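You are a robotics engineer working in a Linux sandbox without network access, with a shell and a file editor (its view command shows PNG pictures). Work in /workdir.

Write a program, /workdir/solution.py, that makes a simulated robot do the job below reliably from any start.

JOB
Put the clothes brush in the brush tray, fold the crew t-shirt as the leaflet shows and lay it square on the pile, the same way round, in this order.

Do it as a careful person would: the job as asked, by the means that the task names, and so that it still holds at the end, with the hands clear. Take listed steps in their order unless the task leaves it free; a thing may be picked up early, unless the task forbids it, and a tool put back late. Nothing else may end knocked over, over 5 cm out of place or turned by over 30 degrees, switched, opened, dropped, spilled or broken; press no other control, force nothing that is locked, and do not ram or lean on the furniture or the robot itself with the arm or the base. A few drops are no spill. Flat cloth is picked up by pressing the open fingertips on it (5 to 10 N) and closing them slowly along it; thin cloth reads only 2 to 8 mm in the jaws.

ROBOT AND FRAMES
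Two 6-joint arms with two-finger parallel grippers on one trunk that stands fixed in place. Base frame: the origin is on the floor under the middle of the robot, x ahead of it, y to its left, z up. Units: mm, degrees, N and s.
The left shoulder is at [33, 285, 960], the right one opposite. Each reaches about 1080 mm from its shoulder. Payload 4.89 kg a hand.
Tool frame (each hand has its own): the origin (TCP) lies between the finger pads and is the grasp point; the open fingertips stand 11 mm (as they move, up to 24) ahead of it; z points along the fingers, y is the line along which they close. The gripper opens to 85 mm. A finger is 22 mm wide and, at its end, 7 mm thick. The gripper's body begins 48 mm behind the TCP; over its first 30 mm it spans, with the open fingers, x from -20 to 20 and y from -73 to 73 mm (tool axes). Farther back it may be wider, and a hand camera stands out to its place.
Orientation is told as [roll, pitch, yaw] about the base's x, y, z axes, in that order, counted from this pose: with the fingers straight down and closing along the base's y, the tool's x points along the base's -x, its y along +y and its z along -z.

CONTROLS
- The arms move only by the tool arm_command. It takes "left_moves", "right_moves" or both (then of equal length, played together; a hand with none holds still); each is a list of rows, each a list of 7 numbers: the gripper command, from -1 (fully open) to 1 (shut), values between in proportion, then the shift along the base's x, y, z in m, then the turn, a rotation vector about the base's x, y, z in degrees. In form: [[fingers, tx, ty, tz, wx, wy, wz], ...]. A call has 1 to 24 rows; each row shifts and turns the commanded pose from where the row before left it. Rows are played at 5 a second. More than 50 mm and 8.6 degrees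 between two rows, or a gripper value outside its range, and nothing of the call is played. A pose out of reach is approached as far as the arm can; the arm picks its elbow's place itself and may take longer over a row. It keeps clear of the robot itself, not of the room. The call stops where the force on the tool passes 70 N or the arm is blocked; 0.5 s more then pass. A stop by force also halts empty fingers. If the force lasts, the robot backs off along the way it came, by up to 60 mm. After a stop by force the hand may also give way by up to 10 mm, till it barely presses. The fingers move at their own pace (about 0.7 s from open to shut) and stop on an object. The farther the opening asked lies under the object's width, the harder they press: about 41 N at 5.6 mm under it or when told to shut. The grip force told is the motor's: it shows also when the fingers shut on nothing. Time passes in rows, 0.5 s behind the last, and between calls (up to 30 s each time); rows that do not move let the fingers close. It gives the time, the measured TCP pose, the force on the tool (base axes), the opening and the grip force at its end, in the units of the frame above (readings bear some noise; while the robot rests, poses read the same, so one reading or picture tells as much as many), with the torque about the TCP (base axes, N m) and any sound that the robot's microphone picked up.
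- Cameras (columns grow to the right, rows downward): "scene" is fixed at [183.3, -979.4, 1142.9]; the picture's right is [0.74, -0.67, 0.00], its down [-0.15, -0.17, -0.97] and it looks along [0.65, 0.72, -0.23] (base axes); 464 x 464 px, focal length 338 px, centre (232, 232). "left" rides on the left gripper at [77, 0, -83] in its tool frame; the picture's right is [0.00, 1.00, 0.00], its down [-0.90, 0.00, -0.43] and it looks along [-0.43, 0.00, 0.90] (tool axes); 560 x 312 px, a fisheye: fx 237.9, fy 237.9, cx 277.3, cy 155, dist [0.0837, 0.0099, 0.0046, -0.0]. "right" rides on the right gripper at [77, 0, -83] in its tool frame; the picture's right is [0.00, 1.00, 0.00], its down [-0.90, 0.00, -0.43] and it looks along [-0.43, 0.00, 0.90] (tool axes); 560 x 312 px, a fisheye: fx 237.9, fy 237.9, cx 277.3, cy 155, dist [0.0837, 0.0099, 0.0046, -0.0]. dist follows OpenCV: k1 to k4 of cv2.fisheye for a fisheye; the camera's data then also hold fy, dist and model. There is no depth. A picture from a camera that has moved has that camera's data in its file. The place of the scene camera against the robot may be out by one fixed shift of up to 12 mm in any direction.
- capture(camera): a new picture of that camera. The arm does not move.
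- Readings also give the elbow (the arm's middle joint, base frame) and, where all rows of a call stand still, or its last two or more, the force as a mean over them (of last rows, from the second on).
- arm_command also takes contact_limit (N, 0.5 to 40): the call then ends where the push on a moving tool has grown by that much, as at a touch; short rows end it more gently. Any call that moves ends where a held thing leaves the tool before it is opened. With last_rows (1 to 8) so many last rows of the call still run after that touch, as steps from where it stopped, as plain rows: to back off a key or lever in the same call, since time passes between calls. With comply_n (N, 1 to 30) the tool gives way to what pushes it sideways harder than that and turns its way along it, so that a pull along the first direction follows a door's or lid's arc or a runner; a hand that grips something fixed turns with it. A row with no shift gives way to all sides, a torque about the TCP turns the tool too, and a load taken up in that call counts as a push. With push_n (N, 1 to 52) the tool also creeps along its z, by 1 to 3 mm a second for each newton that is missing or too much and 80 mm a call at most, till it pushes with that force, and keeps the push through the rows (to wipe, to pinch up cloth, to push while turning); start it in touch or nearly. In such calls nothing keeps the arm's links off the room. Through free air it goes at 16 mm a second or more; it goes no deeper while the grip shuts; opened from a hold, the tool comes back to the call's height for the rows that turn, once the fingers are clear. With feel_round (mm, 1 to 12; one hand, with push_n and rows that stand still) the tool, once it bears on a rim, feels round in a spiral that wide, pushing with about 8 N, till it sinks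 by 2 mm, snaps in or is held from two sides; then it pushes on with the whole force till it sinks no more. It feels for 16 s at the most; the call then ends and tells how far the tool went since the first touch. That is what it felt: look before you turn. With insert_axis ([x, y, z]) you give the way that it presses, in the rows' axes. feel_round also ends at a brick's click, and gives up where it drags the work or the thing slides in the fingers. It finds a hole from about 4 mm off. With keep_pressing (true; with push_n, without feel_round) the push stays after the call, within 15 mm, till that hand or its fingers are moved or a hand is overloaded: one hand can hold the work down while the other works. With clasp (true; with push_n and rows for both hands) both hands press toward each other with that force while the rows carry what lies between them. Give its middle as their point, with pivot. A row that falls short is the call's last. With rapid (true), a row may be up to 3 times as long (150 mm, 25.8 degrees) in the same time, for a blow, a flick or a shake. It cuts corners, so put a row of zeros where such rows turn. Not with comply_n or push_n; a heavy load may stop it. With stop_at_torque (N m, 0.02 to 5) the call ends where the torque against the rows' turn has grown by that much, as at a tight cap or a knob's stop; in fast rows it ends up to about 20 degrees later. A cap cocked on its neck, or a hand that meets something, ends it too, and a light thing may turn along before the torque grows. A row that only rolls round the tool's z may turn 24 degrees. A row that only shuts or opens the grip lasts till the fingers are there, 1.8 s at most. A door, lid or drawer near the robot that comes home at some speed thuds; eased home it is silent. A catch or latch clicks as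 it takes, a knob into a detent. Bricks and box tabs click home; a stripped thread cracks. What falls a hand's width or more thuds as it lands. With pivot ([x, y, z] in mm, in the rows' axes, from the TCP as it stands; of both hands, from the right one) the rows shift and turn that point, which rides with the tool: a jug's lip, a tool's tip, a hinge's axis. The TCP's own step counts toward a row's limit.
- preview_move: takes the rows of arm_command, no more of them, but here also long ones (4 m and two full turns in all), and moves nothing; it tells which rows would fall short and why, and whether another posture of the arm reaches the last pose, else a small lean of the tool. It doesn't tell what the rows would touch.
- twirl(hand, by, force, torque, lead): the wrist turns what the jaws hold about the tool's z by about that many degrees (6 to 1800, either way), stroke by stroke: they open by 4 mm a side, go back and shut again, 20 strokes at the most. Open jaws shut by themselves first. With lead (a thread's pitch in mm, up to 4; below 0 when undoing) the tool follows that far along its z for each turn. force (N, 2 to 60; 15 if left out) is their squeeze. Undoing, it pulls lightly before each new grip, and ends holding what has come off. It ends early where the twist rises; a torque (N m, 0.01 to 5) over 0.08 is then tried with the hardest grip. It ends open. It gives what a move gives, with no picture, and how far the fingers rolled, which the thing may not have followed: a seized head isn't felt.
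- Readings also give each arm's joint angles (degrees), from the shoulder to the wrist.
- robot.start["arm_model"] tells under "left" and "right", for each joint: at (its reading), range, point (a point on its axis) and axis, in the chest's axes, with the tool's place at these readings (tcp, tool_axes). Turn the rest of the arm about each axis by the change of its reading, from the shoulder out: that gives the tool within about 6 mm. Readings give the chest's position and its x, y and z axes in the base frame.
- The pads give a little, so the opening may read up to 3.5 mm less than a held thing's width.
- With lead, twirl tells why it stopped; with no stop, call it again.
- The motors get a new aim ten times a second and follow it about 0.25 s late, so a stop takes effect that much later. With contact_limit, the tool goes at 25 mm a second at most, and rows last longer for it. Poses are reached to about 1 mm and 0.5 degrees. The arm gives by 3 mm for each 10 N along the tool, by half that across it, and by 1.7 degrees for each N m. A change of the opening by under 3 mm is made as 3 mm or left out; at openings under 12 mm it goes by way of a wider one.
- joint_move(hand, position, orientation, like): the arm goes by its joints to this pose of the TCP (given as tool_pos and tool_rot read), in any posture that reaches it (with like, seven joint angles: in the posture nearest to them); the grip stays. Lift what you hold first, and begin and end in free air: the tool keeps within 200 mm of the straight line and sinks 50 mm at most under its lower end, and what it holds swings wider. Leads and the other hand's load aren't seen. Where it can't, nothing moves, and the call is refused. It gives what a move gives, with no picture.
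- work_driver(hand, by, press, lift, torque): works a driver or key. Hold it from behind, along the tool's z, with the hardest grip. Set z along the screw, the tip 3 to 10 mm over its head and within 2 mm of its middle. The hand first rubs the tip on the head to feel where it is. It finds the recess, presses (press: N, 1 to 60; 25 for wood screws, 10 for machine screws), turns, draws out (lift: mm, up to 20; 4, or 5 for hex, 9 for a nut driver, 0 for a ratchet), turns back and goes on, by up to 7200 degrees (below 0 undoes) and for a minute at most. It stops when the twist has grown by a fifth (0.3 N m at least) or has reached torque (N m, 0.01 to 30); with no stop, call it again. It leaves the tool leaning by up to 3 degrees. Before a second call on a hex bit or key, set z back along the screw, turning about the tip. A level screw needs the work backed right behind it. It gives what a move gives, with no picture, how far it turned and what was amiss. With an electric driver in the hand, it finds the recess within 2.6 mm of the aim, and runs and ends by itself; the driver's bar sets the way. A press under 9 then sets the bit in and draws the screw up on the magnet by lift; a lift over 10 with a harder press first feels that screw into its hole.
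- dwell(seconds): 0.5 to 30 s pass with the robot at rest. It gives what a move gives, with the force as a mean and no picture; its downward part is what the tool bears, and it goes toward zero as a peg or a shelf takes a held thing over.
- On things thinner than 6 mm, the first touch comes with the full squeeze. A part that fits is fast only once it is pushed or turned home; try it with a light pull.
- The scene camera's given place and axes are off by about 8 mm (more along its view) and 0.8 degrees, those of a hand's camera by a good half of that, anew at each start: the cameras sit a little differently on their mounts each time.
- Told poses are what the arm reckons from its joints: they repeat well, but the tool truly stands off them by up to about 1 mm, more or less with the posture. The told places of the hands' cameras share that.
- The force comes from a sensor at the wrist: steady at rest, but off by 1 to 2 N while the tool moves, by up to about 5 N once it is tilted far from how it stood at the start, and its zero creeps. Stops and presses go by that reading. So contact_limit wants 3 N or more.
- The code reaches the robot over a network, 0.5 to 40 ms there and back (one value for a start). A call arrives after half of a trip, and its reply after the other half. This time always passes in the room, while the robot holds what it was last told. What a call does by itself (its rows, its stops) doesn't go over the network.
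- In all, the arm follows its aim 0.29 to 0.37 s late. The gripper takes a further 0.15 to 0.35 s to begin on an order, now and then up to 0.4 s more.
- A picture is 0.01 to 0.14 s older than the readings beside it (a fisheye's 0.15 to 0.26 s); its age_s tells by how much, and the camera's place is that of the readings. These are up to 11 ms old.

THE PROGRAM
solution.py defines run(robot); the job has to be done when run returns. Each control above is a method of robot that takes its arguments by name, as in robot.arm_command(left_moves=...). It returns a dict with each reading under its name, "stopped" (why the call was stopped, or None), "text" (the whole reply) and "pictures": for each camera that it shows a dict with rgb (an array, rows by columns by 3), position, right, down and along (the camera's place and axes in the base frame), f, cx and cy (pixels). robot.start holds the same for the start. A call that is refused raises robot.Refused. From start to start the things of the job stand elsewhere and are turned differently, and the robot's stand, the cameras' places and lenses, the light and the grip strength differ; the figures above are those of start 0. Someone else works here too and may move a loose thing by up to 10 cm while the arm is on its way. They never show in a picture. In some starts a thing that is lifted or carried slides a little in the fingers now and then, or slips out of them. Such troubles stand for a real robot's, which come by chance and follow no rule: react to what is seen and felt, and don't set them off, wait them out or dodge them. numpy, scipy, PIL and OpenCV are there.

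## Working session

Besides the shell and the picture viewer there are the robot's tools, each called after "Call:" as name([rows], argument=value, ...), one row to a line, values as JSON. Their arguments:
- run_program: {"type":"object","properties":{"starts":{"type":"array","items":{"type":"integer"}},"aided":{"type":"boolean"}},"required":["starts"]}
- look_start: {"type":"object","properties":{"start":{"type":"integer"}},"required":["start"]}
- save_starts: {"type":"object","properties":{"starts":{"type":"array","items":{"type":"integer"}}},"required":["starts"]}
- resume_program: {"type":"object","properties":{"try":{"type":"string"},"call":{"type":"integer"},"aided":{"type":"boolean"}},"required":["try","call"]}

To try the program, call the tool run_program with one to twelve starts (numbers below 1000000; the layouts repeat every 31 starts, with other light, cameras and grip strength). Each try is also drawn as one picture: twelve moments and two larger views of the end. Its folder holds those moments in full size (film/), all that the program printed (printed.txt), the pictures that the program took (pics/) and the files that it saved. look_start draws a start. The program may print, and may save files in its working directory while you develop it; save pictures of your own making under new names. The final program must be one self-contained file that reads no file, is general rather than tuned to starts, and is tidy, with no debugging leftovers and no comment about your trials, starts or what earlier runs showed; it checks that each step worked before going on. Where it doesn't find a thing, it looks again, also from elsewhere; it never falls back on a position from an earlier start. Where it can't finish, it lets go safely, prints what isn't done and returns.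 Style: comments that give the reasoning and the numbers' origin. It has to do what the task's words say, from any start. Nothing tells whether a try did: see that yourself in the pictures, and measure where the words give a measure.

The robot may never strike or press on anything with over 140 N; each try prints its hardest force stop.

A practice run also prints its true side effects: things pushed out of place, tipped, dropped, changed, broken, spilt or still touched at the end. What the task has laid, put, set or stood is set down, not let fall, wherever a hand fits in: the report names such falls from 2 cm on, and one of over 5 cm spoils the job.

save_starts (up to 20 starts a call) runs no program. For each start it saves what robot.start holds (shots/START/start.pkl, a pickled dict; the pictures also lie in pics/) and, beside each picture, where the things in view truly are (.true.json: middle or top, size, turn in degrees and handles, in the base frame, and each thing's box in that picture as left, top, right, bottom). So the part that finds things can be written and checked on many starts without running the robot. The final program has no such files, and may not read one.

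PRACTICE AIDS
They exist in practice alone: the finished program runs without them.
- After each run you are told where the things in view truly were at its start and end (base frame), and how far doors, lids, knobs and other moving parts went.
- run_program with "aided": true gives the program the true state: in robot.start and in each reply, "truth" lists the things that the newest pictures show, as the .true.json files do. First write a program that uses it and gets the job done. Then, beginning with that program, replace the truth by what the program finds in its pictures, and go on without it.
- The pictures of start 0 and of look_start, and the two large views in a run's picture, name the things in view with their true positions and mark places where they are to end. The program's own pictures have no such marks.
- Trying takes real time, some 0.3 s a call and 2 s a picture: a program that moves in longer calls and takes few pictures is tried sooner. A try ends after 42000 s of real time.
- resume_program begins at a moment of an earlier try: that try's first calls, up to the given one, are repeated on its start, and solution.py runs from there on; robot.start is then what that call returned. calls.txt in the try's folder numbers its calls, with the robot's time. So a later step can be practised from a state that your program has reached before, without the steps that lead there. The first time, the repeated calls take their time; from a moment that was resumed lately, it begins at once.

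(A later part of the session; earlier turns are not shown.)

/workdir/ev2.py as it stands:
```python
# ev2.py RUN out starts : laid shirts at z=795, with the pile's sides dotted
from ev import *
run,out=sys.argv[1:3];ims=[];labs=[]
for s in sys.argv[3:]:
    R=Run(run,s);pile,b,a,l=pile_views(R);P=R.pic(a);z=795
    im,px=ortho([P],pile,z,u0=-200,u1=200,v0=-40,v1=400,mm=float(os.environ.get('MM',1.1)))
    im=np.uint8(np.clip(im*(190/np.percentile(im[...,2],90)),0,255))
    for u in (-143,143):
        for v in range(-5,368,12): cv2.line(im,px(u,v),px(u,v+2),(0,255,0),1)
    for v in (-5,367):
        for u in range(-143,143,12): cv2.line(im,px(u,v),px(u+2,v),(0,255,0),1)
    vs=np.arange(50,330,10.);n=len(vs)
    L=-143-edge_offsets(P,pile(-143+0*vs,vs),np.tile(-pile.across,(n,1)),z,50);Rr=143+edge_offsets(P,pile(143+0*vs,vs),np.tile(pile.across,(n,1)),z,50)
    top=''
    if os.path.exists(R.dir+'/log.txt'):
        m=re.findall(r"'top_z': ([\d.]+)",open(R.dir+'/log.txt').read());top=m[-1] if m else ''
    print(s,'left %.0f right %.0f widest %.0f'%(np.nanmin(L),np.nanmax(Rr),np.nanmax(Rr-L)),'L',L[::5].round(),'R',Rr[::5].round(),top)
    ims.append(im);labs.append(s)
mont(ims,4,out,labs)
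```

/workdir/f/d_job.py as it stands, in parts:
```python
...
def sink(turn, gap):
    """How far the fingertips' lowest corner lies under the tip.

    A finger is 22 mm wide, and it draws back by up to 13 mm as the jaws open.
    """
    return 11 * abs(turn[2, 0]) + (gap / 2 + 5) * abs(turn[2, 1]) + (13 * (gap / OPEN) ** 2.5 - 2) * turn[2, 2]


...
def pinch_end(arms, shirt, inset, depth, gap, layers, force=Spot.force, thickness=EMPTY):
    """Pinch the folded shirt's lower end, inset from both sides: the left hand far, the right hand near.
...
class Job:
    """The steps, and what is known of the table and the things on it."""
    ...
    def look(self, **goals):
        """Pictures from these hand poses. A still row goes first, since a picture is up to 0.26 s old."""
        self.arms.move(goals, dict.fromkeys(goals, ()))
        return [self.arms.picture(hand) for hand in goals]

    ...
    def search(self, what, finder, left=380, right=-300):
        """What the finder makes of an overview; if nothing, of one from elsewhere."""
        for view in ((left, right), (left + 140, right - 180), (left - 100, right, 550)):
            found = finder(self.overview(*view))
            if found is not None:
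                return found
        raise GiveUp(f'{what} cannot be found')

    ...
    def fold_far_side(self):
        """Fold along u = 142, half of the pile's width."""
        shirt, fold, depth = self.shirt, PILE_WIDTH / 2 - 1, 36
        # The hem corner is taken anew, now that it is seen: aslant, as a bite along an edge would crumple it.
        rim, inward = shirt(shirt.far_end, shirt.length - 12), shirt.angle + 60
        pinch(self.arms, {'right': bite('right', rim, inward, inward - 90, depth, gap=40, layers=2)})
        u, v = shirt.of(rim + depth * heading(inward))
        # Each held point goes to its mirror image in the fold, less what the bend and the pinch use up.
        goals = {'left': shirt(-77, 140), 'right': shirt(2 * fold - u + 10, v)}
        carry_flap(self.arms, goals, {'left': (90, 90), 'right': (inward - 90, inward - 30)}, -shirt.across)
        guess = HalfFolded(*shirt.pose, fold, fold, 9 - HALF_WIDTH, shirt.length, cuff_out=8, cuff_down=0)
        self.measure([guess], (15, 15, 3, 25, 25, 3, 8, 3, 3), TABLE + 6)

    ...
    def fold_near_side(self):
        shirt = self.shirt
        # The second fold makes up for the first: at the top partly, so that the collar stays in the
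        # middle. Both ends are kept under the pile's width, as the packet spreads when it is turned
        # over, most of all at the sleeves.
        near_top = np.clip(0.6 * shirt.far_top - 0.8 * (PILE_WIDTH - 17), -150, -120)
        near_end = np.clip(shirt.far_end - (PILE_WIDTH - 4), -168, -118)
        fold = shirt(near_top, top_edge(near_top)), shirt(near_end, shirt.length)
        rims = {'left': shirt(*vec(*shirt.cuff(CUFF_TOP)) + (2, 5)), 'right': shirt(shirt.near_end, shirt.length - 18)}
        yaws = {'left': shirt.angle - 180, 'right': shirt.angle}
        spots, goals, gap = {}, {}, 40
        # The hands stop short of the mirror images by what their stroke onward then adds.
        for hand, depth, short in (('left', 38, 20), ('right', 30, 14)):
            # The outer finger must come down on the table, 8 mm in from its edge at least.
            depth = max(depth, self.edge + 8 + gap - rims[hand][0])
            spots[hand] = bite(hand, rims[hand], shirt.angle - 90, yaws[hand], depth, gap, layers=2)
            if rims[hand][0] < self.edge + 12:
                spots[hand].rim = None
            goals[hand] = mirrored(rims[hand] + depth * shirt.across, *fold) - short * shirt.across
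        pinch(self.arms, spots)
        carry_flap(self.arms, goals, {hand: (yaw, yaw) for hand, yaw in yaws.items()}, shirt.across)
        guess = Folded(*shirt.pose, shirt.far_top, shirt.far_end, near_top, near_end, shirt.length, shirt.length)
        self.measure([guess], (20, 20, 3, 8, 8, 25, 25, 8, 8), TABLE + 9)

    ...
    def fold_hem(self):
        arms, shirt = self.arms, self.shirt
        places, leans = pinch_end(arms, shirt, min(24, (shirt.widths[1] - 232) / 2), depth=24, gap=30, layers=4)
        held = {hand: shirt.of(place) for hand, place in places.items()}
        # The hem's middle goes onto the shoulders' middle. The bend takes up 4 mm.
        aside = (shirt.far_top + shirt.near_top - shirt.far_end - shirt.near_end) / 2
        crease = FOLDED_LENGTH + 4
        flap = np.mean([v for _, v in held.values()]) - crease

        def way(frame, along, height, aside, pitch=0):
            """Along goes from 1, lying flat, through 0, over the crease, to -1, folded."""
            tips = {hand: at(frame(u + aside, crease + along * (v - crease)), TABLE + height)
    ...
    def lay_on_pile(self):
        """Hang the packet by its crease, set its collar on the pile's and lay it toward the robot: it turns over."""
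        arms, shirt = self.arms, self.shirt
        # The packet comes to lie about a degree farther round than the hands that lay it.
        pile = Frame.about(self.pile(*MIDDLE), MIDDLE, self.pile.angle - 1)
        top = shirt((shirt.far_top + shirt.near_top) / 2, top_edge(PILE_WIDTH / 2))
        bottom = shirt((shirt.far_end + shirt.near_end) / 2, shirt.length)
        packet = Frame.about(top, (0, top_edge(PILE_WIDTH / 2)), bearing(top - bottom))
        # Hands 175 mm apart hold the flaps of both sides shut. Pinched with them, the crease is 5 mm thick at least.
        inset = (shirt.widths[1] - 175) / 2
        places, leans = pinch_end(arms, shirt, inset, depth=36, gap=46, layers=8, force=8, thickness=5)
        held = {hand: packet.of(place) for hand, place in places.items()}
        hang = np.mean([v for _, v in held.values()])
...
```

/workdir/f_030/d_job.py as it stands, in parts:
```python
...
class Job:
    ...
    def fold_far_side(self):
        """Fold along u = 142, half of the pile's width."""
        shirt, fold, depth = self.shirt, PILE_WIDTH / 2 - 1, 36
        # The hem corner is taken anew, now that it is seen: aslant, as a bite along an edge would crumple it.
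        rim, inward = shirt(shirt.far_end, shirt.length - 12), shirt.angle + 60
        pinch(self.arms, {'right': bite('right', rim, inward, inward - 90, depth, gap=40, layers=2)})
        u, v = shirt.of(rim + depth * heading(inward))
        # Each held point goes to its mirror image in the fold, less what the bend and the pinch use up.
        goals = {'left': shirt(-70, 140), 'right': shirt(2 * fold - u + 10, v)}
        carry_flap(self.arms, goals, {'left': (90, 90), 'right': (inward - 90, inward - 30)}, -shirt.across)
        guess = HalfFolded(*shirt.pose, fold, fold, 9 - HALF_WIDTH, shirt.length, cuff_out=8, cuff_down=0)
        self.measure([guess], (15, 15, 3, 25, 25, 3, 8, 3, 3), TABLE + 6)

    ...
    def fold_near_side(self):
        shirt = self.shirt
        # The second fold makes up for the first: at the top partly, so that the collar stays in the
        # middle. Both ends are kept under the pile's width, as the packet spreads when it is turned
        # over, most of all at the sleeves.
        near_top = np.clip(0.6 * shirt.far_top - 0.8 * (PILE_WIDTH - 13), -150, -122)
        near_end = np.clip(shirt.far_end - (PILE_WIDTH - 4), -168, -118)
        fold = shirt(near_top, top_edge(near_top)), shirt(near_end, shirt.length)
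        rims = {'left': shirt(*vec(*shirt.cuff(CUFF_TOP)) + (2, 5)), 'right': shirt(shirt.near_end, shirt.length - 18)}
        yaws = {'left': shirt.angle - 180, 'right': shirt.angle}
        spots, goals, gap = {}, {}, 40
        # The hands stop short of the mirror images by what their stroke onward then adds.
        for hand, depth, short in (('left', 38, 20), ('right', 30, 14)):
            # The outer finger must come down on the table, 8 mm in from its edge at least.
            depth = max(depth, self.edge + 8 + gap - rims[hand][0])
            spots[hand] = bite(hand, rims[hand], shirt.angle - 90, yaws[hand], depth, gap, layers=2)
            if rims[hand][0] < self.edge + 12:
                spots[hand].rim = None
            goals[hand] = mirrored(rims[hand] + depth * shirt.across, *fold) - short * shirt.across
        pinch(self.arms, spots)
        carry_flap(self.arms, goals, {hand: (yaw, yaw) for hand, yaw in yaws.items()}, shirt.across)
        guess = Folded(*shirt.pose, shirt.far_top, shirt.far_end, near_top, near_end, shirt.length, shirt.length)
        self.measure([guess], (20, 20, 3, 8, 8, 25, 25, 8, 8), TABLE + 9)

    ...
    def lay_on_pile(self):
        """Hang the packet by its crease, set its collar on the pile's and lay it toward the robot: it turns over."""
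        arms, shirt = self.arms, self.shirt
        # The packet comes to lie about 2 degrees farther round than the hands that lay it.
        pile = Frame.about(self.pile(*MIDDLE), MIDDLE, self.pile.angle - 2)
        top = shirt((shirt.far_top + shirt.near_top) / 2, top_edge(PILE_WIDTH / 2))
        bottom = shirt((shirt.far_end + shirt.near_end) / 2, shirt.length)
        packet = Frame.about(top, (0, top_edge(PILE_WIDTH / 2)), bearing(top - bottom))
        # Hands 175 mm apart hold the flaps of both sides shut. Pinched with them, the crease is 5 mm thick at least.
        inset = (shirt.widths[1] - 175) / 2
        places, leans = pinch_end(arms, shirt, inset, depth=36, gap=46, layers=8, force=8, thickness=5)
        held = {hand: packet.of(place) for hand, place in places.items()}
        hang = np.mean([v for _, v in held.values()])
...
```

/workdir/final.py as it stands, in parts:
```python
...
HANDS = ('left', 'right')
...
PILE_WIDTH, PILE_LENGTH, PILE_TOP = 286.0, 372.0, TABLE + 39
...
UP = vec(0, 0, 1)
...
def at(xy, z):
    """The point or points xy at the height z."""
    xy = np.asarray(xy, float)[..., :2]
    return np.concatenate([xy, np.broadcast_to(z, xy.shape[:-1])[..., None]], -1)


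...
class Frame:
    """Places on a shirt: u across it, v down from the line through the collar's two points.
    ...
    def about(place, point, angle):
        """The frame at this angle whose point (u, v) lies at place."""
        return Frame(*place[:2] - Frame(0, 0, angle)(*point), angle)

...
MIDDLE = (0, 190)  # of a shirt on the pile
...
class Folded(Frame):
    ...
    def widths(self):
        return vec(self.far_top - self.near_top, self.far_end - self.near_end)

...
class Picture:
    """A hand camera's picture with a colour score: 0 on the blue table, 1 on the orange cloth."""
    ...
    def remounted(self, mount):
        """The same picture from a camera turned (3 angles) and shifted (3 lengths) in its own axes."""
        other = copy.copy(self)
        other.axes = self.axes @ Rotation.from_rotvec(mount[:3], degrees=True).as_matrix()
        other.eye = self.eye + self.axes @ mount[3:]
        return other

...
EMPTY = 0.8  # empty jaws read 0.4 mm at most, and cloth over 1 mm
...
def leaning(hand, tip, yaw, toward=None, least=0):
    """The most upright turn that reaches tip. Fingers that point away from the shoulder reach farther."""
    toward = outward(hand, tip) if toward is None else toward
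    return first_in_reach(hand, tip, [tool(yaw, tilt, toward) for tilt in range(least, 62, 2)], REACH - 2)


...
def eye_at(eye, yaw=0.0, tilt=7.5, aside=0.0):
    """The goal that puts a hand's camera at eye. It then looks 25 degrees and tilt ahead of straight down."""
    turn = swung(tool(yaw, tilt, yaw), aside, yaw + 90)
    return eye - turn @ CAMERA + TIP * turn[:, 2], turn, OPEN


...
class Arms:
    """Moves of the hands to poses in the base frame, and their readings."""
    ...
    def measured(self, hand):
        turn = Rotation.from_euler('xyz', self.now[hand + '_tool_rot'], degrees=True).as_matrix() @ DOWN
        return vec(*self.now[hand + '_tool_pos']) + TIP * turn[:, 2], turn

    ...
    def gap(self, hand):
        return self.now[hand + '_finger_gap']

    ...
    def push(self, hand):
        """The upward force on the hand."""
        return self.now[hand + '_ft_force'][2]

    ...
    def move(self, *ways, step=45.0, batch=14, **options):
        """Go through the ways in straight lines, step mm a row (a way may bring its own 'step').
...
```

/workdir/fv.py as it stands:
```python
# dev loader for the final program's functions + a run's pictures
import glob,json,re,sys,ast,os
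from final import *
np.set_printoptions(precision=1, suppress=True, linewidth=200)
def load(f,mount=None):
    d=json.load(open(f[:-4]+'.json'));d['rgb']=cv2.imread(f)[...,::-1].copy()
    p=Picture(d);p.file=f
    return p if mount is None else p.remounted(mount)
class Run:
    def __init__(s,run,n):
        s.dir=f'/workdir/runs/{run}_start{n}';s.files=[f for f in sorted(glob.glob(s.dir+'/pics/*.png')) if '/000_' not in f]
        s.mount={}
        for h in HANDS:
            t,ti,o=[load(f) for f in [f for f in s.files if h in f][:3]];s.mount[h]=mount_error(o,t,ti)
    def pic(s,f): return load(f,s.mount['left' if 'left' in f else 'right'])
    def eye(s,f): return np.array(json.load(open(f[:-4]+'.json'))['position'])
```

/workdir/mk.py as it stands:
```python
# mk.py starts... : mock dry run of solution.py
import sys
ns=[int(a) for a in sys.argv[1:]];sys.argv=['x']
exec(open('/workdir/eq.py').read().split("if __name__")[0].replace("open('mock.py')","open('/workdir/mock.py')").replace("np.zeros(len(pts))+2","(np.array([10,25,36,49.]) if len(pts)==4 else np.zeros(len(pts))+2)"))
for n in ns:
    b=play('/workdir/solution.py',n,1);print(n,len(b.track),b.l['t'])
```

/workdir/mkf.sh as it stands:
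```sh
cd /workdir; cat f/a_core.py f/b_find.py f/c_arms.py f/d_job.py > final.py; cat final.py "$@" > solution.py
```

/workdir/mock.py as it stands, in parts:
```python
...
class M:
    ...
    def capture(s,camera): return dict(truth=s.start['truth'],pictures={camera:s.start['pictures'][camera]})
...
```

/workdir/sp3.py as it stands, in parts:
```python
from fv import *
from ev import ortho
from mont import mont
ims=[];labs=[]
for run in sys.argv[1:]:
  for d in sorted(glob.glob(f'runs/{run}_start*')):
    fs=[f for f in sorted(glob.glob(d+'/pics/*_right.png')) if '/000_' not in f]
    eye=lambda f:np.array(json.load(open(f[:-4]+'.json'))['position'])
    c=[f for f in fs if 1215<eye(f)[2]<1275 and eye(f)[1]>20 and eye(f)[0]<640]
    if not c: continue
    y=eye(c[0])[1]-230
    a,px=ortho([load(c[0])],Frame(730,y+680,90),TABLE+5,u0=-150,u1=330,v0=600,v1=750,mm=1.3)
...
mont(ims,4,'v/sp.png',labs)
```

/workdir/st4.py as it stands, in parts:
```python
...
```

```bash
cd /workdir; python3 - <<'E'
p='f/d_job.py'; s=open(p).read()
def rep(b,a):
    global s
    assert s.count(a)==1,a
    s=s.replace(a,b)
rep("goals = {'left': shirt(-70, 140),","goals = {'left': shirt(-77, 140),")
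rep("0.8 * (PILE_WIDTH - 13), -150, -122)","0.8 * (PILE_WIDTH - 17), -150, -120)")
rep("""        # The packet comes to lie about 2 degrees farther round than the hands that lay it.
        pile = Frame.about(self.pile(*MIDDLE), MIDDLE, self.pile.angle - 2)""",
"""        # The packet comes to lie about a degree farther round than the hands that lay it.
        pile = Frame.about(self.pile(*MIDDLE), MIDDLE, self.pile.angle - 1)""")
rep("""        # A bite that has missed the side's flap holds four layers at most, which read 2 mm.
        inset = min(24, (shirt.widths[1] - 232) / 2)
        places, leans = pinch_end(arms, shirt, inset, depth=24, gap=30, layers=4, thickness=2.25)
""","""        places, leans = pinch_end(arms, shirt, min(24, (shirt.widths[1] - 232) / 2), depth=24, gap=30, layers=4)
""")
open(p,'w').write(s)
E
cat > x32.py <<'E'


# ---- dev: experiment 032
import os, re
N = int(re.findall(r'start(\d+)', os.getcwd())[-1])
K = (N // 31) % 2
def log(*a):
    with open('log.txt', 'a') as f: print(*a, file=f)
_pinch = pinch
def pinch(arms, spots, thickness=EMPTY):
    s = spots.get('right')
    if s and s.force == 0:
        z = (28, 25)[K]
        spots = {**spots, 'right': replace(s, height=z - sink(s.turn, s.gap))}
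        log('variant', z, 'tilt', round(math.degrees(math.acos(-s.turn[2, 2]))))
    _pinch(arms, spots, thickness)
    log('pinch', arms.now['t'], {h: arms.gap(h) for h in spots}, {h: (arms.measured(h)[0] - arms.tip(h)).round(1) for h in spots})
_press = press
def press(arms, spots):
    log('press', arms.now['t'], {h: (s.gap, arms.gap(h)) for h, s in spots.items()})
    _press(arms, spots)
def picture(self, hand):
    r = self.robot.capture(camera=hand)
    for t in r.get('truth', {}).get('things', []) if isinstance(r.get('truth'), dict) else r.get('truth', []):
        if 'shirt' in t['name']: log('truth', t)
    return Picture(r['pictures'][hand]).remounted(self.mount[hand]) if hand in HANDS else None
Arms.picture = picture
def stereo(self, what):
    log('stereo', what, self.arms.now['t'], self.pile.pose)
    for u, v in ((-70, 150), (0, 150), (70, 150), (70, 310), (0, 310), (-70, 310)):
        self.look(right=eye_at(at(self.pile(u, v), PILE_TOP + 290), tilt=-12))
def pat(self, u, v, yaw, gap):
    arms = self.arms
    tip = at(self.pile(u, v), PILE_TOP + 4)
    turn = leaning('right', tip, yaw)
    tip[2] += sink(turn, gap)
    arms.move({'right': (tip + 65 * UP, turn, gap)}, {'right': (tip + 8 * UP,), 'step': 25}, {'right': (tip,)}, {'right': ()})
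    log('pat', u, v, arms.push('right'))
    arms.move({'right': (tip + 65 * UP,)})
_lay = Job.lay_on_pile
def lay_on_pile(self):
    _lay(self)
    stereo(self, 'laid')
    rows = [(348, (-92, 0, 92)), (290, (-92, 92)), (110, (-92, 0, 92))]
    for v, us in rows[::1 if N // 62 % 2 else -1]:
        for u in us:
            pat(self, u, v, 5, 46)
        log('patted', v)
        self.look(right=eye_at(at(self.pile(0, 250), PILE_TOP + 290), tilt=-12))
    stereo(self, 'patted')
    raise SystemExit
Job.lay_on_pile = lay_on_pile
_run = run
def run(robot):
    with suppress(SystemExit):
        _run(robot)
E
sh mkf.sh x32.py; python3 - <<'E'
S=[];k=104
for L in (6,13,27,23,10,21):
    for j in range(2): S.append((k+j)*31+L)
    k+=2
print(S,[ (n%31,n//31%2,n//62%2) for n in S])
E
timeout 300 python3 mk.py 3230 2>&1 | tail -3; tail -22 /tmp/mock/x_start3230/log.txt | cut -c1-120
```

```text
[3230, 3261, 3299, 3330, 3375, 3406, 3433, 3464, 3482, 3513, 3555, 3586] [(6, 0, 0), (6, 1, 0), (13, 0, 1), (13, 1, 1), (27, 0, 0), (27, 1, 0), (23, 0, 1), (23, 1, 1), (10, 0, 0), (10, 1, 0), (21, 0, 1), (21, 1, 1)]
Folded: 275 mm wide at the collar, 279 at the crease, 360 long.
Laid: -4 mm across, 0 mm along and 0.0 degrees off the pile.
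pinch 109.5 {'right': 6.0} {'right': array([0.1, 0.1, 0. ])}
press 118.7 {'left': (30, np.float64(85.0)), 'right': (30, np.float64(85.0))}
press 133.5 {'left': (40, np.float64(85.0)), 'right': (40, np.float64(85.0))}
pinch 143.5 {'left': 6.0, 'right': 6.0} {'left': array([ 0.1, -0.1, -0.2]), 'right': array([ 0.2,  0.3, -0. ])}
press 151.8 {'left': (30, np.float64(85.0)), 'right': (30, np.float64(85.0))}
press 165.6 {'left': (30, np.float64(85.0)), 'right': (30, np.float64(85.0))}
pinch 176.4 {'left': 6.0, 'right': 6.0} {'left': array([ 0. , -0.1, -0.1]), 'right': array([0.4, 0.3, 0.1])}
press 205.4 {'left': (46, np.float64(85.0)), 'right': (46, np.float64(85.0))}
pinch 215.6 {'left': 6.0, 'right': 6.0} {'left': array([-0.1, -0.2, -0.2]), 'right': array([0.4, 0.2, 0.2])}
stereo laid 234.3 (np.float64(994.2769926374317), np.float64(-100.79874024315586), 5)
pat -92 110 0.0
pat 0 110 0.0
pat 92 110 0.0
patted 110
pat -92 290 0.0
pat 92 290 0.0
patted 290
pat -92 348 0.0
pat 0 348 0.0
pat 92 348 0.0
patted 348
stereo patted 271.8 (np.float64(994.2769926374317), np.float64(-100.79874024315586), 5)
```

Call:
run_program(starts=[3230,3261,3299,3330,3375,3406,3433,3464,3482,3513,3555,3586], aided=true)

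```text
start 3230: the program ran to its end; ended at 338 s after 242 calls; force stops 0; side effects: crew pile was pushed out of place; picture: runs/032_start3230/film.png
truly, at the start (base frame, mm): clothes brush middle [890.0, -364.0, 796.0], turned -67.0 degrees; crew tray top [753.0, 386.0, 744.0], turned -7.0 degrees; orange crew t-shirt middle [895.0, 165.0, 749.0], its own corners (two of the hem, then the upper outer ends) [[977.0, 64.0, 775.0], [822.0, 231.0, 765.0], [942.0, -150.0, 741.0], [882.0, 517.0, 741.0]], the middle of its top edge [1082.0, 208.0, 742.0], 50% lying open; brush tray middle [753.0, 386.0, 751.0], turned -7.0 degrees; folded crew t-shirt middle [904.0, -374.0, 769.0], turned -77.0 degrees; folded crew t-shirt middle [905.0, -364.0, 749.0], turned -80.0 degrees
truly, at the end (base frame, mm): clothes brush middle [782.0, 725.0, 760.0], turned -90.0 degrees; orange crew t-shirt middle [793.0, -100.0, 791.0], its own corners (two of the hem, then the upper outer ends) [[896.0, -31.0, 783.0], [928.0, -195.0, 790.0], [843.0, -78.0, 784.0], [895.0, -102.0, 785.0]], the middle of its top edge [991.0, -91.0, 781.0], 32% lying open; folded crew t-shirt middle [818.0, -96.0, 769.0], turned -84.0 degrees; folded crew t-shirt middle [821.0, -87.0, 749.0], turned -85.0 degrees
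Folded: 294 mm wide at the collar, 301 at the crease, 361 long.
Laid: -5 mm across, -14 mm along and -3.5 degrees off the pile.

start 3261: the program ran to its end; ended at 329 s after 227 calls; force stops 0; side effects: crew pile was pushed out of place; picture: runs/032_start3261/film.png
truly, at the start (base frame, mm): clothes brush middle [890.0, -364.0, 796.0], turned -67.0 degrees; crew tray top [753.0, 386.0, 744.0], turned -7.0 degrees; orange crew t-shirt middle [895.0, 165.0, 749.0], its own corners (two of the hem, then the upper outer ends) [[977.0, 64.0, 775.0], [822.0, 231.0, 765.0], [942.0, -150.0, 741.0], [882.0, 517.0, 741.0]], the middle of its top edge [1082.0, 208.0, 742.0], 50% lying open; brush tray middle [753.0, 386.0, 751.0], turned -7.0 degrees; folded crew t-shirt middle [904.0, -374.0, 769.0], turned -77.0 degrees; folded crew t-shirt middle [905.0, -364.0, 749.0], turned -80.0 degrees
truly, at the end (base frame, mm): clothes brush middle [775.0, 742.0, 760.0], turned -93.0 degrees; orange crew t-shirt middle [790.0, -103.0, 791.0], its own corners (two of the hem, then the upper outer ends) [[915.0, -24.0, 791.0], [921.0, -155.0, 783.0], [851.0, -51.0, 787.0], [888.0, -118.0, 791.0]], the middle of its top edge [978.0, -83.0, 781.0], 30% lying open; folded crew t-shirt middle [807.0, -98.0, 769.0], turned -83.0 degrees; folded crew t-shirt middle [810.0, -88.0, 749.0], turned -86.0 degrees
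Folded: 283 mm wide at the collar, 282 at the crease, 356 long.
Laid: -7 mm across, -14 mm along and 0.0 degrees off the pile.

start 3299: the program ran to its end; ended at 325 s after 228 calls; force stops 0; side effects: crew pile was pushed out of place; picture: runs/032_start3299/film.png
truly, at the start (base frame, mm): clothes brush middle [910.0, -349.0, 796.0], turned -76.0 degrees; crew tray top [736.0, 390.0, 744.0], turned -1.0 degrees; orange crew t-shirt middle [895.0, 165.0, 749.0], its own corners (two of the hem, then the upper outer ends) [[977.0, 64.0, 775.0], [822.0, 231.0, 765.0], [942.0, -150.0, 741.0], [882.0, 517.0, 741.0]], the middle of its top edge [1082.0, 208.0, 742.0], 50% lying open; brush tray middle [736.0, 390.0, 751.0], turned -1.0 degrees; folded crew t-shirt middle [922.0, -361.0, 769.0], turned -87.0 degrees; folded crew t-shirt middle [926.0, -354.0, 749.0], turned -90.0 degrees
truly, at the end (base frame, mm): clothes brush middle [774.0, 747.0, 760.0], turned -92.0 degrees; crew tray top [763.0, 750.0, 744.0], turned 90.0 degrees; orange crew t-shirt middle [789.0, -93.0, 791.0], its own corners (two of the hem, then the upper outer ends) [[901.0, 9.0, 783.0], [945.0, -152.0, 789.0], [850.0, -69.0, 784.0], [891.0, -93.0, 789.0]], the middle of its top edge [978.0, -69.0, 781.0], 31% lying open; folded crew t-shirt middle [812.0, -92.0, 769.0], turned -83.0 degrees; folded crew t-shirt middle [815.0, -81.0, 749.0], turned -85.0 degrees
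Folded: 284 mm wide at the collar, 292 at the crease, 359 long.
Laid: -13 mm across, -12 mm along and -0.5 degrees off the pile.

start 3330: the program ran to its end; ended at 346 s after 243 calls; force stops 0; side effects: crew pile was pushed out of place; picture: runs/032_start3330/film.png
truly, at the start (base frame, mm): clothes brush middle [910.0, -349.0, 796.0], turned -76.0 degrees; crew tray top [736.0, 390.0, 744.0], turned -1.0 degrees; orange crew t-shirt middle [895.0, 165.0, 749.0], its own corners (two of the hem, then the upper outer ends) [[977.0, 64.0, 775.0], [822.0, 231.0, 765.0], [942.0, -149.0, 741.0], [882.0, 518.0, 741.0]], the middle of its top edge [1082.0, 209.0, 742.0], 50% lying open; brush tray middle [736.0, 390.0, 751.0], turned -1.0 degrees
truly, at the end (base frame, mm): clothes brush middle [772.0, 747.0, 760.0], turned -93.0 degrees; crew tray top [765.0, 751.0, 744.0], turned 90.0 degrees; orange crew t-shirt middle [786.0, -93.0, 792.0], its own corners (two of the hem, then the upper outer ends) [[908.0, 16.0, 781.0], [933.0, -162.0, 784.0], [857.0, -81.0, 784.0], [875.0, -82.0, 787.0]], the middle of its top edge [976.0, -79.0, 781.0], 30% lying open; folded crew t-shirt middle [809.0, -90.0, 769.0], turned -84.0 degrees; folded crew t-shirt middle [812.0, -81.0, 749.0], turned -86.0 degrees
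Folded: 287 mm wide at the collar, 291 at the crease, 358 long.
Laid: 4 mm across, -10 mm along and -1.0 degrees off the pile.

start 3375: the program ran to its end; ended at 315 s after 223 calls; force stops 0; side effects: crew pile was pushed out of place; picture: runs/032_start3375/film.png
truly, at the start (base frame, mm): clothes brush middle [882.0, -360.0, 796.0], turned -85.0 degrees; crew tray top [720.0, 358.0, 744.0], turned 3.0 degrees; orange crew t-shirt middle [895.0, 165.0, 749.0], its own corners (two of the hem, then the upper outer ends) [[977.0, 64.0, 775.0], [822.0, 231.0, 765.0], [942.0, -150.0, 741.0], [882.0, 517.0, 741.0]], the middle of its top edge [1082.0, 208.0, 742.0], 50% lying open; brush tray middle [720.0, 358.0, 751.0], turned 3.0 degrees
truly, at the end (base frame, mm): clothes brush middle [775.0, 746.0, 760.0], turned -93.0 degrees; crew tray top [764.0, 746.0, 744.0], turned 90.0 degrees; orange crew t-shirt middle [781.0, -95.0, 791.0], its own corners (two of the hem, then the upper outer ends) [[894.0, 9.0, 784.0], [927.0, -158.0, 788.0], [858.0, -78.0, 787.0], [878.0, -98.0, 791.0]], the middle of its top edge [968.0, -74.0, 781.0], 30% lying open; folded crew t-shirt middle [804.0, -93.0, 769.0], turned -83.0 degrees; folded crew t-shirt middle [807.0, -82.0, 749.0], turned -85.0 degrees; brush tray middle [764.0, 746.0, 751.0], turned 90.0 degrees
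Folded: 286 mm wide at the collar, 295 at the crease, 356 long.
Laid: -5 mm across, -8 mm along and -0.5 degrees off the pile.

start 3406: the program ran to its end; ended at 319 s after 229 calls; force stops 0; side effects: crew pile was pushed out of place; picture: runs/032_start3406/film.png
truly, at the start (base frame, mm): clothes brush middle [882.0, -360.0, 796.0], turned -85.0 degrees; crew tray top [720.0, 358.0, 744.0], turned 3.0 degrees; orange crew t-shirt middle [895.0, 165.0, 749.0], its own corners (two of the hem, then the upper outer ends) [[977.0, 64.0, 775.0], [822.0, 231.0, 765.0], [942.0, -150.0, 741.0], [882.0, 517.0, 741.0]], the middle of its top edge [1082.0, 208.0, 742.0], 50% lying open; brush tray middle [720.0, 358.0, 751.0], turned 3.0 degrees
truly, at the end (base frame, mm): orange crew t-shirt middle [790.0, -95.0, 791.0], its own corners (two of the hem, then the upper outer ends) [[887.0, 2.0, 784.0], [948.0, -150.0, 781.0], [847.0, -72.0, 784.0], [896.0, -56.0, 784.0]], the middle of its top edge [980.0, -79.0, 781.0], 30% lying open; folded crew t-shirt middle [809.0, -91.0, 769.0], turned -83.0 degrees; folded crew t-shirt middle [812.0, -81.0, 749.0], turned -85.0 degrees
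Folded: 288 mm wide at the collar, 297 at the crease, 358 long.
Laid: 1 mm across, -16 mm along and -1.5 degrees off the pile.

start 3433: the program ran to its end; ended at 331 s after 230 calls; force stops 0; side effects: crew pile was pushed out of place; picture: runs/032_start3433/film.png
truly, at the start (base frame, mm): clothes brush middle [876.0, -315.0, 796.0], turned -75.0 degrees; crew tray top [746.0, 529.0, 744.0], turned -17.0 degrees; orange crew t-shirt middle [895.0, 215.0, 749.0], its own corners (two of the hem, then the upper outer ends) [[977.0, 114.0, 775.0], [822.0, 281.0, 765.0], [942.0, -100.0, 741.0], [883.0, 567.0, 741.0]], the middle of its top edge [1082.0, 258.0, 742.0], 50% lying open; brush tray middle [746.0, 529.0, 751.0], turned -17.0 degrees; folded crew t-shirt middle [888.0, -327.0, 769.0], turned -86.0 degrees; folded crew t-shirt middle [892.0, -319.0, 749.0], turned -89.0 degrees
truly, at the end (base frame, mm): clothes brush middle [774.0, 787.0, 760.0], turned -95.0 degrees; orange crew t-shirt middle [792.0, -95.0, 791.0], its own corners (two of the hem, then the upper outer ends) [[920.0, 9.0, 790.0], [939.0, -149.0, 783.0], [853.0, -46.0, 791.0], [886.0, -106.0, 798.0]], the middle of its top edge [977.0, -72.0, 781.0], 30% lying open; folded crew t-shirt middle [810.0, -95.0, 769.0], turned -84.0 degrees; folded crew t-shirt middle [813.0, -86.0, 749.0], turned -86.0 degrees
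Folded: 300 mm wide at the collar, 288 at the crease, 353 long.
Laid: 1 mm across, -14 mm along and 1.0 degrees off the pile.

start 3464: the program ran to its end; ended at 326 s after 230 calls; force stops 0; side effects: crew pile was pushed out of place; picture: runs/032_start3464/film.png
truly, at the start (base frame, mm): clothes brush middle [876.0, -315.0, 796.0], turned -75.0 degrees; crew tray top [746.0, 529.0, 744.0], turned -17.0 degrees; orange crew t-shirt middle [895.0, 215.0, 749.0], its own corners (two of the hem, then the upper outer ends) [[977.0, 114.0, 775.0], [822.0, 281.0, 765.0], [942.0, -100.0, 741.0], [883.0, 567.0, 741.0]], the middle of its top edge [1082.0, 258.0, 742.0], 50% lying open; brush tray middle [746.0, 529.0, 751.0], turned -17.0 degrees
truly, at the end (base frame, mm): clothes brush middle [774.0, 781.0, 760.0], turned -96.0 degrees; crew tray top [763.0, 789.0, 744.0], turned 90.0 degrees; orange crew t-shirt middle [791.0, -94.0, 791.0], its own corners (two of the hem, then the upper outer ends) [[903.0, -2.0, 787.0], [954.0, -177.0, 788.0], [853.0, -82.0, 784.0], [883.0, -76.0, 784.0]], the middle of its top edge [977.0, -75.0, 781.0], 31% lying open; folded crew t-shirt middle [811.0, -93.0, 769.0], turned -83.0 degrees; folded crew t-shirt middle [814.0, -83.0, 749.0], turned -85.0 degrees
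Folded: 294 mm wide at the collar, 307 at the crease, 355 long.
Laid: -4 mm across, -12 mm along and 0.0 degrees off the pile.

start 3482: the program ran to its end; ended at 328 s after 224 calls; force stops 0; side effects: crew pile was pushed out of place; picture: runs/032_start3482/film.png
truly, at the start (base frame, mm): clothes brush middle [876.0, -371.0, 796.0], turned -83.0 degrees; crew tray top [755.0, 383.0, 744.0], turned -20.0 degrees; orange crew t-shirt middle [895.0, 115.0, 749.0], its own corners (two of the hem, then the upper outer ends) [[977.0, 14.0, 775.0], [822.0, 181.0, 765.0], [942.0, -200.0, 741.0], [882.0, 467.0, 741.0]], the middle of its top edge [1082.0, 158.0, 742.0], 50% lying open; brush tray middle [755.0, 383.0, 751.0], turned -20.0 degrees
truly, at the end (base frame, mm): clothes brush middle [771.0, 688.0, 760.0], turned -94.0 degrees; orange crew t-shirt middle [790.0, -97.0, 791.0], its own corners (two of the hem, then the upper outer ends) [[910.0, 0.0, 785.0], [957.0, -173.0, 786.0], [843.0, -74.0, 784.0], [890.0, -95.0, 785.0]], the middle of its top edge [976.0, -86.0, 781.0], 30% lying open; folded crew t-shirt middle [811.0, -92.0, 769.0], turned -84.0 degrees; folded crew t-shirt middle [814.0, -82.0, 749.0], turned -86.0 degrees; brush tray middle [765.0, 693.0, 751.0], turned 90.0 degrees
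Folded: 290 mm wide at the collar, 294 at the crease, 357 long.
Laid: -7 mm across, -8 mm along and -2.5 degrees off the pile.

start 3513: the program ran to its end; ended at 324 s after 232 calls; force stops 0; side effects: crew pile was pushed out of place; picture: runs/032_start3513/film.png
truly, at the start (base frame, mm): clothes brush middle [876.0, -371.0, 796.0], turned -83.0 degrees; crew tray top [755.0, 383.0, 744.0], turned -20.0 degrees; orange crew t-shirt middle [895.0, 115.0, 749.0], its own corners (two of the hem, then the upper outer ends) [[977.0, 14.0, 775.0], [822.0, 181.0, 765.0], [942.0, -200.0, 741.0], [882.0, 467.0, 741.0]], the middle of its top edge [1082.0, 158.0, 742.0], 50% lying open; brush tray middle [755.0, 383.0, 751.0], turned -20.0 degrees; folded crew t-shirt middle [886.0, -384.0, 769.0], turned -94.0 degrees
truly, at the end (base frame, mm): clothes brush middle [773.0, 689.0, 760.0], turned -93.0 degrees; crew tray top [762.0, 696.0, 744.0], turned 90.0 degrees; orange crew t-shirt middle [783.0, -86.0, 791.0], its own corners (two of the hem, then the upper outer ends) [[904.0, -14.0, 784.0], [947.0, -151.0, 784.0], [861.0, -79.0, 788.0], [875.0, -83.0, 791.0]], the middle of its top edge [964.0, -56.0, 781.0], 30% lying open; folded crew t-shirt middle [805.0, -88.0, 769.0], turned -83.0 degrees; folded crew t-shirt middle [809.0, -77.0, 749.0], turned -85.0 degrees; brush tray middle [762.0, 696.0, 751.0], turned 90.0 degrees
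Folded: 295 mm wide at the collar, 291 at the crease, 352 long.
Laid: -8 mm across, -7 mm along and 1.5 degrees off the pile.

start 3555: the program ran to its end; ended at 313 s after 224 calls; force stops 0; side effects: crew pile was pushed out of place; picture: runs/032_start3555/film.png
truly, at the start (base frame, mm): clothes brush middle [818.0, -299.0, 796.0], turned -77.0 degrees; crew tray top [690.0, 419.0, 744.0], turned -6.0 degrees; orange crew t-shirt middle [845.0, 215.0, 749.0], its own corners (two of the hem, then the upper outer ends) [[927.0, 114.0, 775.0], [772.0, 281.0, 765.0], [892.0, -100.0, 741.0], [833.0, 567.0, 741.0]], the middle of its top edge [1032.0, 258.0, 742.0], 50% lying open; brush tray middle [690.0, 419.0, 751.0], turned -6.0 degrees
truly, at the end (base frame, mm): clothes brush middle [722.0, 790.0, 760.0], turned -92.0 degrees; crew tray top [714.0, 793.0, 744.0], turned 90.0 degrees; orange crew t-shirt middle [772.0, -73.0, 790.0], its own corners (two of the hem, then the upper outer ends) [[895.0, 17.0, 783.0], [907.0, -120.0, 784.0], [828.0, -42.0, 794.0], [868.0, -72.0, 786.0]], the middle of its top edge [960.0, -50.0, 781.0], 30% lying open; folded crew t-shirt middle [791.0, -70.0, 769.0], turned -83.0 degrees; folded crew t-shirt middle [794.0, -60.0, 749.0], turned -85.0 degrees
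Folded: 288 mm wide at the collar, 293 at the crease, 358 long.
Laid: -4 mm across, -14 mm along and -1.0 degrees off the pile.

start 3586: the program ran to its end; ended at 323 s after 227 calls; force stops 0; side effects: crew pile was pushed out of place; picture: runs/032_start3586/film.png
truly, at the start (base frame, mm): clothes brush middle [818.0, -299.0, 796.0], turned -77.0 degrees; crew tray top [690.0, 419.0, 744.0], turned -6.0 degrees; orange crew t-shirt middle [845.0, 215.0, 749.0], its own corners (two of the hem, then the upper outer ends) [[927.0, 114.0, 775.0], [772.0, 281.0, 765.0], [892.0, -100.0, 741.0], [833.0, 567.0, 741.0]], the middle of its top edge [1032.0, 258.0, 742.0], 50% lying open; folded crew t-shirt middle [830.0, -311.0, 769.0], turned -88.0 degrees; folded crew t-shirt middle [836.0, -306.0, 749.0], turned -91.0 degrees; brush tray middle [690.0, 419.0, 751.0], turned -6.0 degrees
truly, at the end (base frame, mm): clothes brush middle [728.0, 793.0, 760.0], turned -93.0 degrees; crew tray top [714.0, 798.0, 744.0], turned 90.0 degrees; orange crew t-shirt middle [770.0, -66.0, 791.0], its own corners (two of the hem, then the upper outer ends) [[891.0, 12.0, 781.0], [939.0, -122.0, 782.0], [825.0, -22.0, 786.0], [871.0, -70.0, 792.0]], the middle of its top edge [956.0, -43.0, 781.0], 29% lying open; folded crew t-shirt middle [792.0, -67.0, 769.0], turned -83.0 degrees; folded crew t-shirt middle [794.0, -57.0, 749.0], turned -86.0 degrees
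Folded: 284 mm wide at the collar, 294 at the crease, 358 long.
Laid: -3 mm across, -8 mm along and -0.5 degrees off the pile.
```

```bash
cd /workdir; S="3230 3261 3299 3330 3375 3406 3433 3464 3482 3513 3555 3586"; python3 - $S <<'E'
import sys,re,ast
for s in sys.argv[1:]:
    L=open(f'runs/032_start{s}/log.txt').read().split('\n')
    out=[l[8:] for l in L if l.startswith('variant')]
    out+=[','.join(re.findall(r': ([\d.]+)',l.split('} {')[0])) for l in L if l.startswith('pinch')]
    out.append('presses %d'%sum(l.startswith('press') for l in L))
    k=[i for i,l in enumerate(L) if l.startswith('stereo')][0];last=None
    tops=[re.search(r"'top_z': ([\d.]+)",l)[1] for l in L[:k] if 'orange' in l];out.append('table %d'%(float([t for t in tops if float(t)<800][-1])-740))
    for l in L[k:]:
        if l.startswith('patted'): out.append('|'+l[7:]);last=None
        if 'orange' in l:
            t=float(re.search(r"'top_z': ([\d.]+)",l)[1])-779
            if t!=last: out.append('%d'%t);last=t
    print(s,*out,'F',[round(float(l.split()[-1])) for l in L if l.startswith('pat ')])
E
python3 sp3.py 032;  python3 ev2.py 032 v/e.png $S | cut -c1-150; OUT=v/b.png python3 st4.py 032 4 $S
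```

```text
3230 28 tilt 39 3.2,2.8 2.8 2.8,2.3 3.2,2.3 6.9,7.6 presses 8 table 38 40 |110 39 |290 36 |348 36 F [7, 5, 7, 10, 7, 8, 1, 10]
3261 25 tilt 41 2.9,3.6 4.0 3.1,3.1 3.1,3.6 7.6,6.0 presses 7 table 48 34 |110 34 |290 32 |348 32 F [8, 8, 10, 10, 11, 10, 5, 11]
3299 28 tilt 41 3.7,2.3 3.7 3.7,2.8 2.8,2.8 6.4,6.0 presses 7 table 41 41 |348 40 |290 39 |110 37 F [12, 6, 13, 12, 12, 10, 9, 12]
3330 25 tilt 41 2.8,2.8 3.6 3.6,2.8 3.2,3.2 7.6,6.4 presses 7 table 45 39 |348 39 |290 38 |110 36 F [12, 8, 12, 10, 11, 9, 7, 10]
3375 28 tilt 41 3.6,3.3 3.3 2.4,2.4 2.7,3.6 7.2,6.0 presses 7 table 39 38 |110 38 |290 36 |348 36 F [11, 12, 11, 13, 14, 14, 6, 15]
3406 25 tilt 41 4.0,3.2 2.9 2.4,2.4 2.9,3.2 7.2,6.4 presses 7 table 40 44 |110 42 |290 41 |348 41 F [7, 8, 9, 9, 10, 11, 3, 10]
3433 28 tilt 59 2.9,3.1 4.3 4.3,2.9 4.1,3.6 7.2,6.5 presses 7 table 53 37 |348 36 |290 36 |110 33 F [8, 4, 6, 6, 6, 7, 6, 7]
3464 25 tilt 59 3.2,3.6 3.2 4.4,2.8 3.6,3.6 7.2,6.8 presses 7 table 42 42 |348 38 |290 36 |110 36 F [14, 2, 8, 8, 7, 7, 5, 6]
3482 28 tilt 31 3.1,2.9 3.6 3.6,2.3 3.6,3.1 6.8,6.8 presses 7 table 35 39 |110 35 |290 33 |348 33 F [7, 5, 8, 8, 10, 9, 2, 10]
3513 25 tilt 31 2.9,2.9 3.8 3.5,2.9 2.9,3.2 6.7,6.7 presses 7 table 48 41 |110 36 |290 36 |348 36 F [5, 4, 8, 7, 7, 7, 1, 6]
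3555 28 tilt 33 3.2,2.8 3.6 2.4,2.4 2.8,2.4 7.1,6.0 presses 7 table 44 39 |348 37 |290 37 |110 33 F [13, 6, 14, 14, 13, 12, 10, 13]
3586 25 tilt 33 3.6,2.8 3.2 2.4,2.4 3.6,3.2 7.6,6.8 presses 7 table 39 40 |348 40 |290 40 |110 37 F [11, 6, 12, 11, 11, 10, 9, 10]
3230 left -148 right 156 widest 299 L [-140. -144. -143. -141. -148. -144.] R [152. 156. 151. 148. 146. 146.] 815.0
3261 left -150 right 152 widest 302 L [-150. -150. -148. -142. -138. -136.] R [148. 152. 147. 144. 144. 143.] 811.0
3299 left -156 right 153 widest 308 L [  nan -156. -154. -150. -146. -142.] R [144. 153. 147. 143. 142. 139.] 816.0
3330 left -152 right 153 widest 305 L [  nan -152. -149. -149. -141. -135.] R [144. 153. 147. 143. 142. 141.] 815.0
3375 left -156 right 150 widest 306 L [-147. -156. -151. -147. -143. -138.] R [146. 149. 145. 148. 143. 144.] 815.0
3406 left -153 right 150 widest 302 L [  nan -150. -151. -144. -139. -137.] R [144. 150. 147. 145. 142. 145.] 820.0
3433 left -160 right 147 widest 307 L [  nan -159. -156. -148. -144. -137.] R [144. 147. 144. 143. 141. 141.] 812.0
3464 left -156 right 151 widest 306 L [-146. -156. -155. -152. -148. -146.] R [146. 150. 149. 149. 145. 143.] 815.0
3482 left -148 right 155 widest 303 L [-140. -148. -146. -144. -144. -141.] R [149. 154. 149. 145. 142. 139.] 812.0
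3513 left -157 right 145 widest 301 L [-150. -155. -154. -152. -149. -148.] R [138. 145. 142. 141. 139. 141.] 815.0
3555 left -153 right 150 widest 303 L [-143. -149. -149. -149. -143. -138.] R [150. 149. 149. 147. 145. 146.] 812.0
3586 left -150 right 143 widest 291 L [-138. -149. -149. -145. -143. -143.] R [137. 142. 140. 138. 138. 137.] 816.0
```

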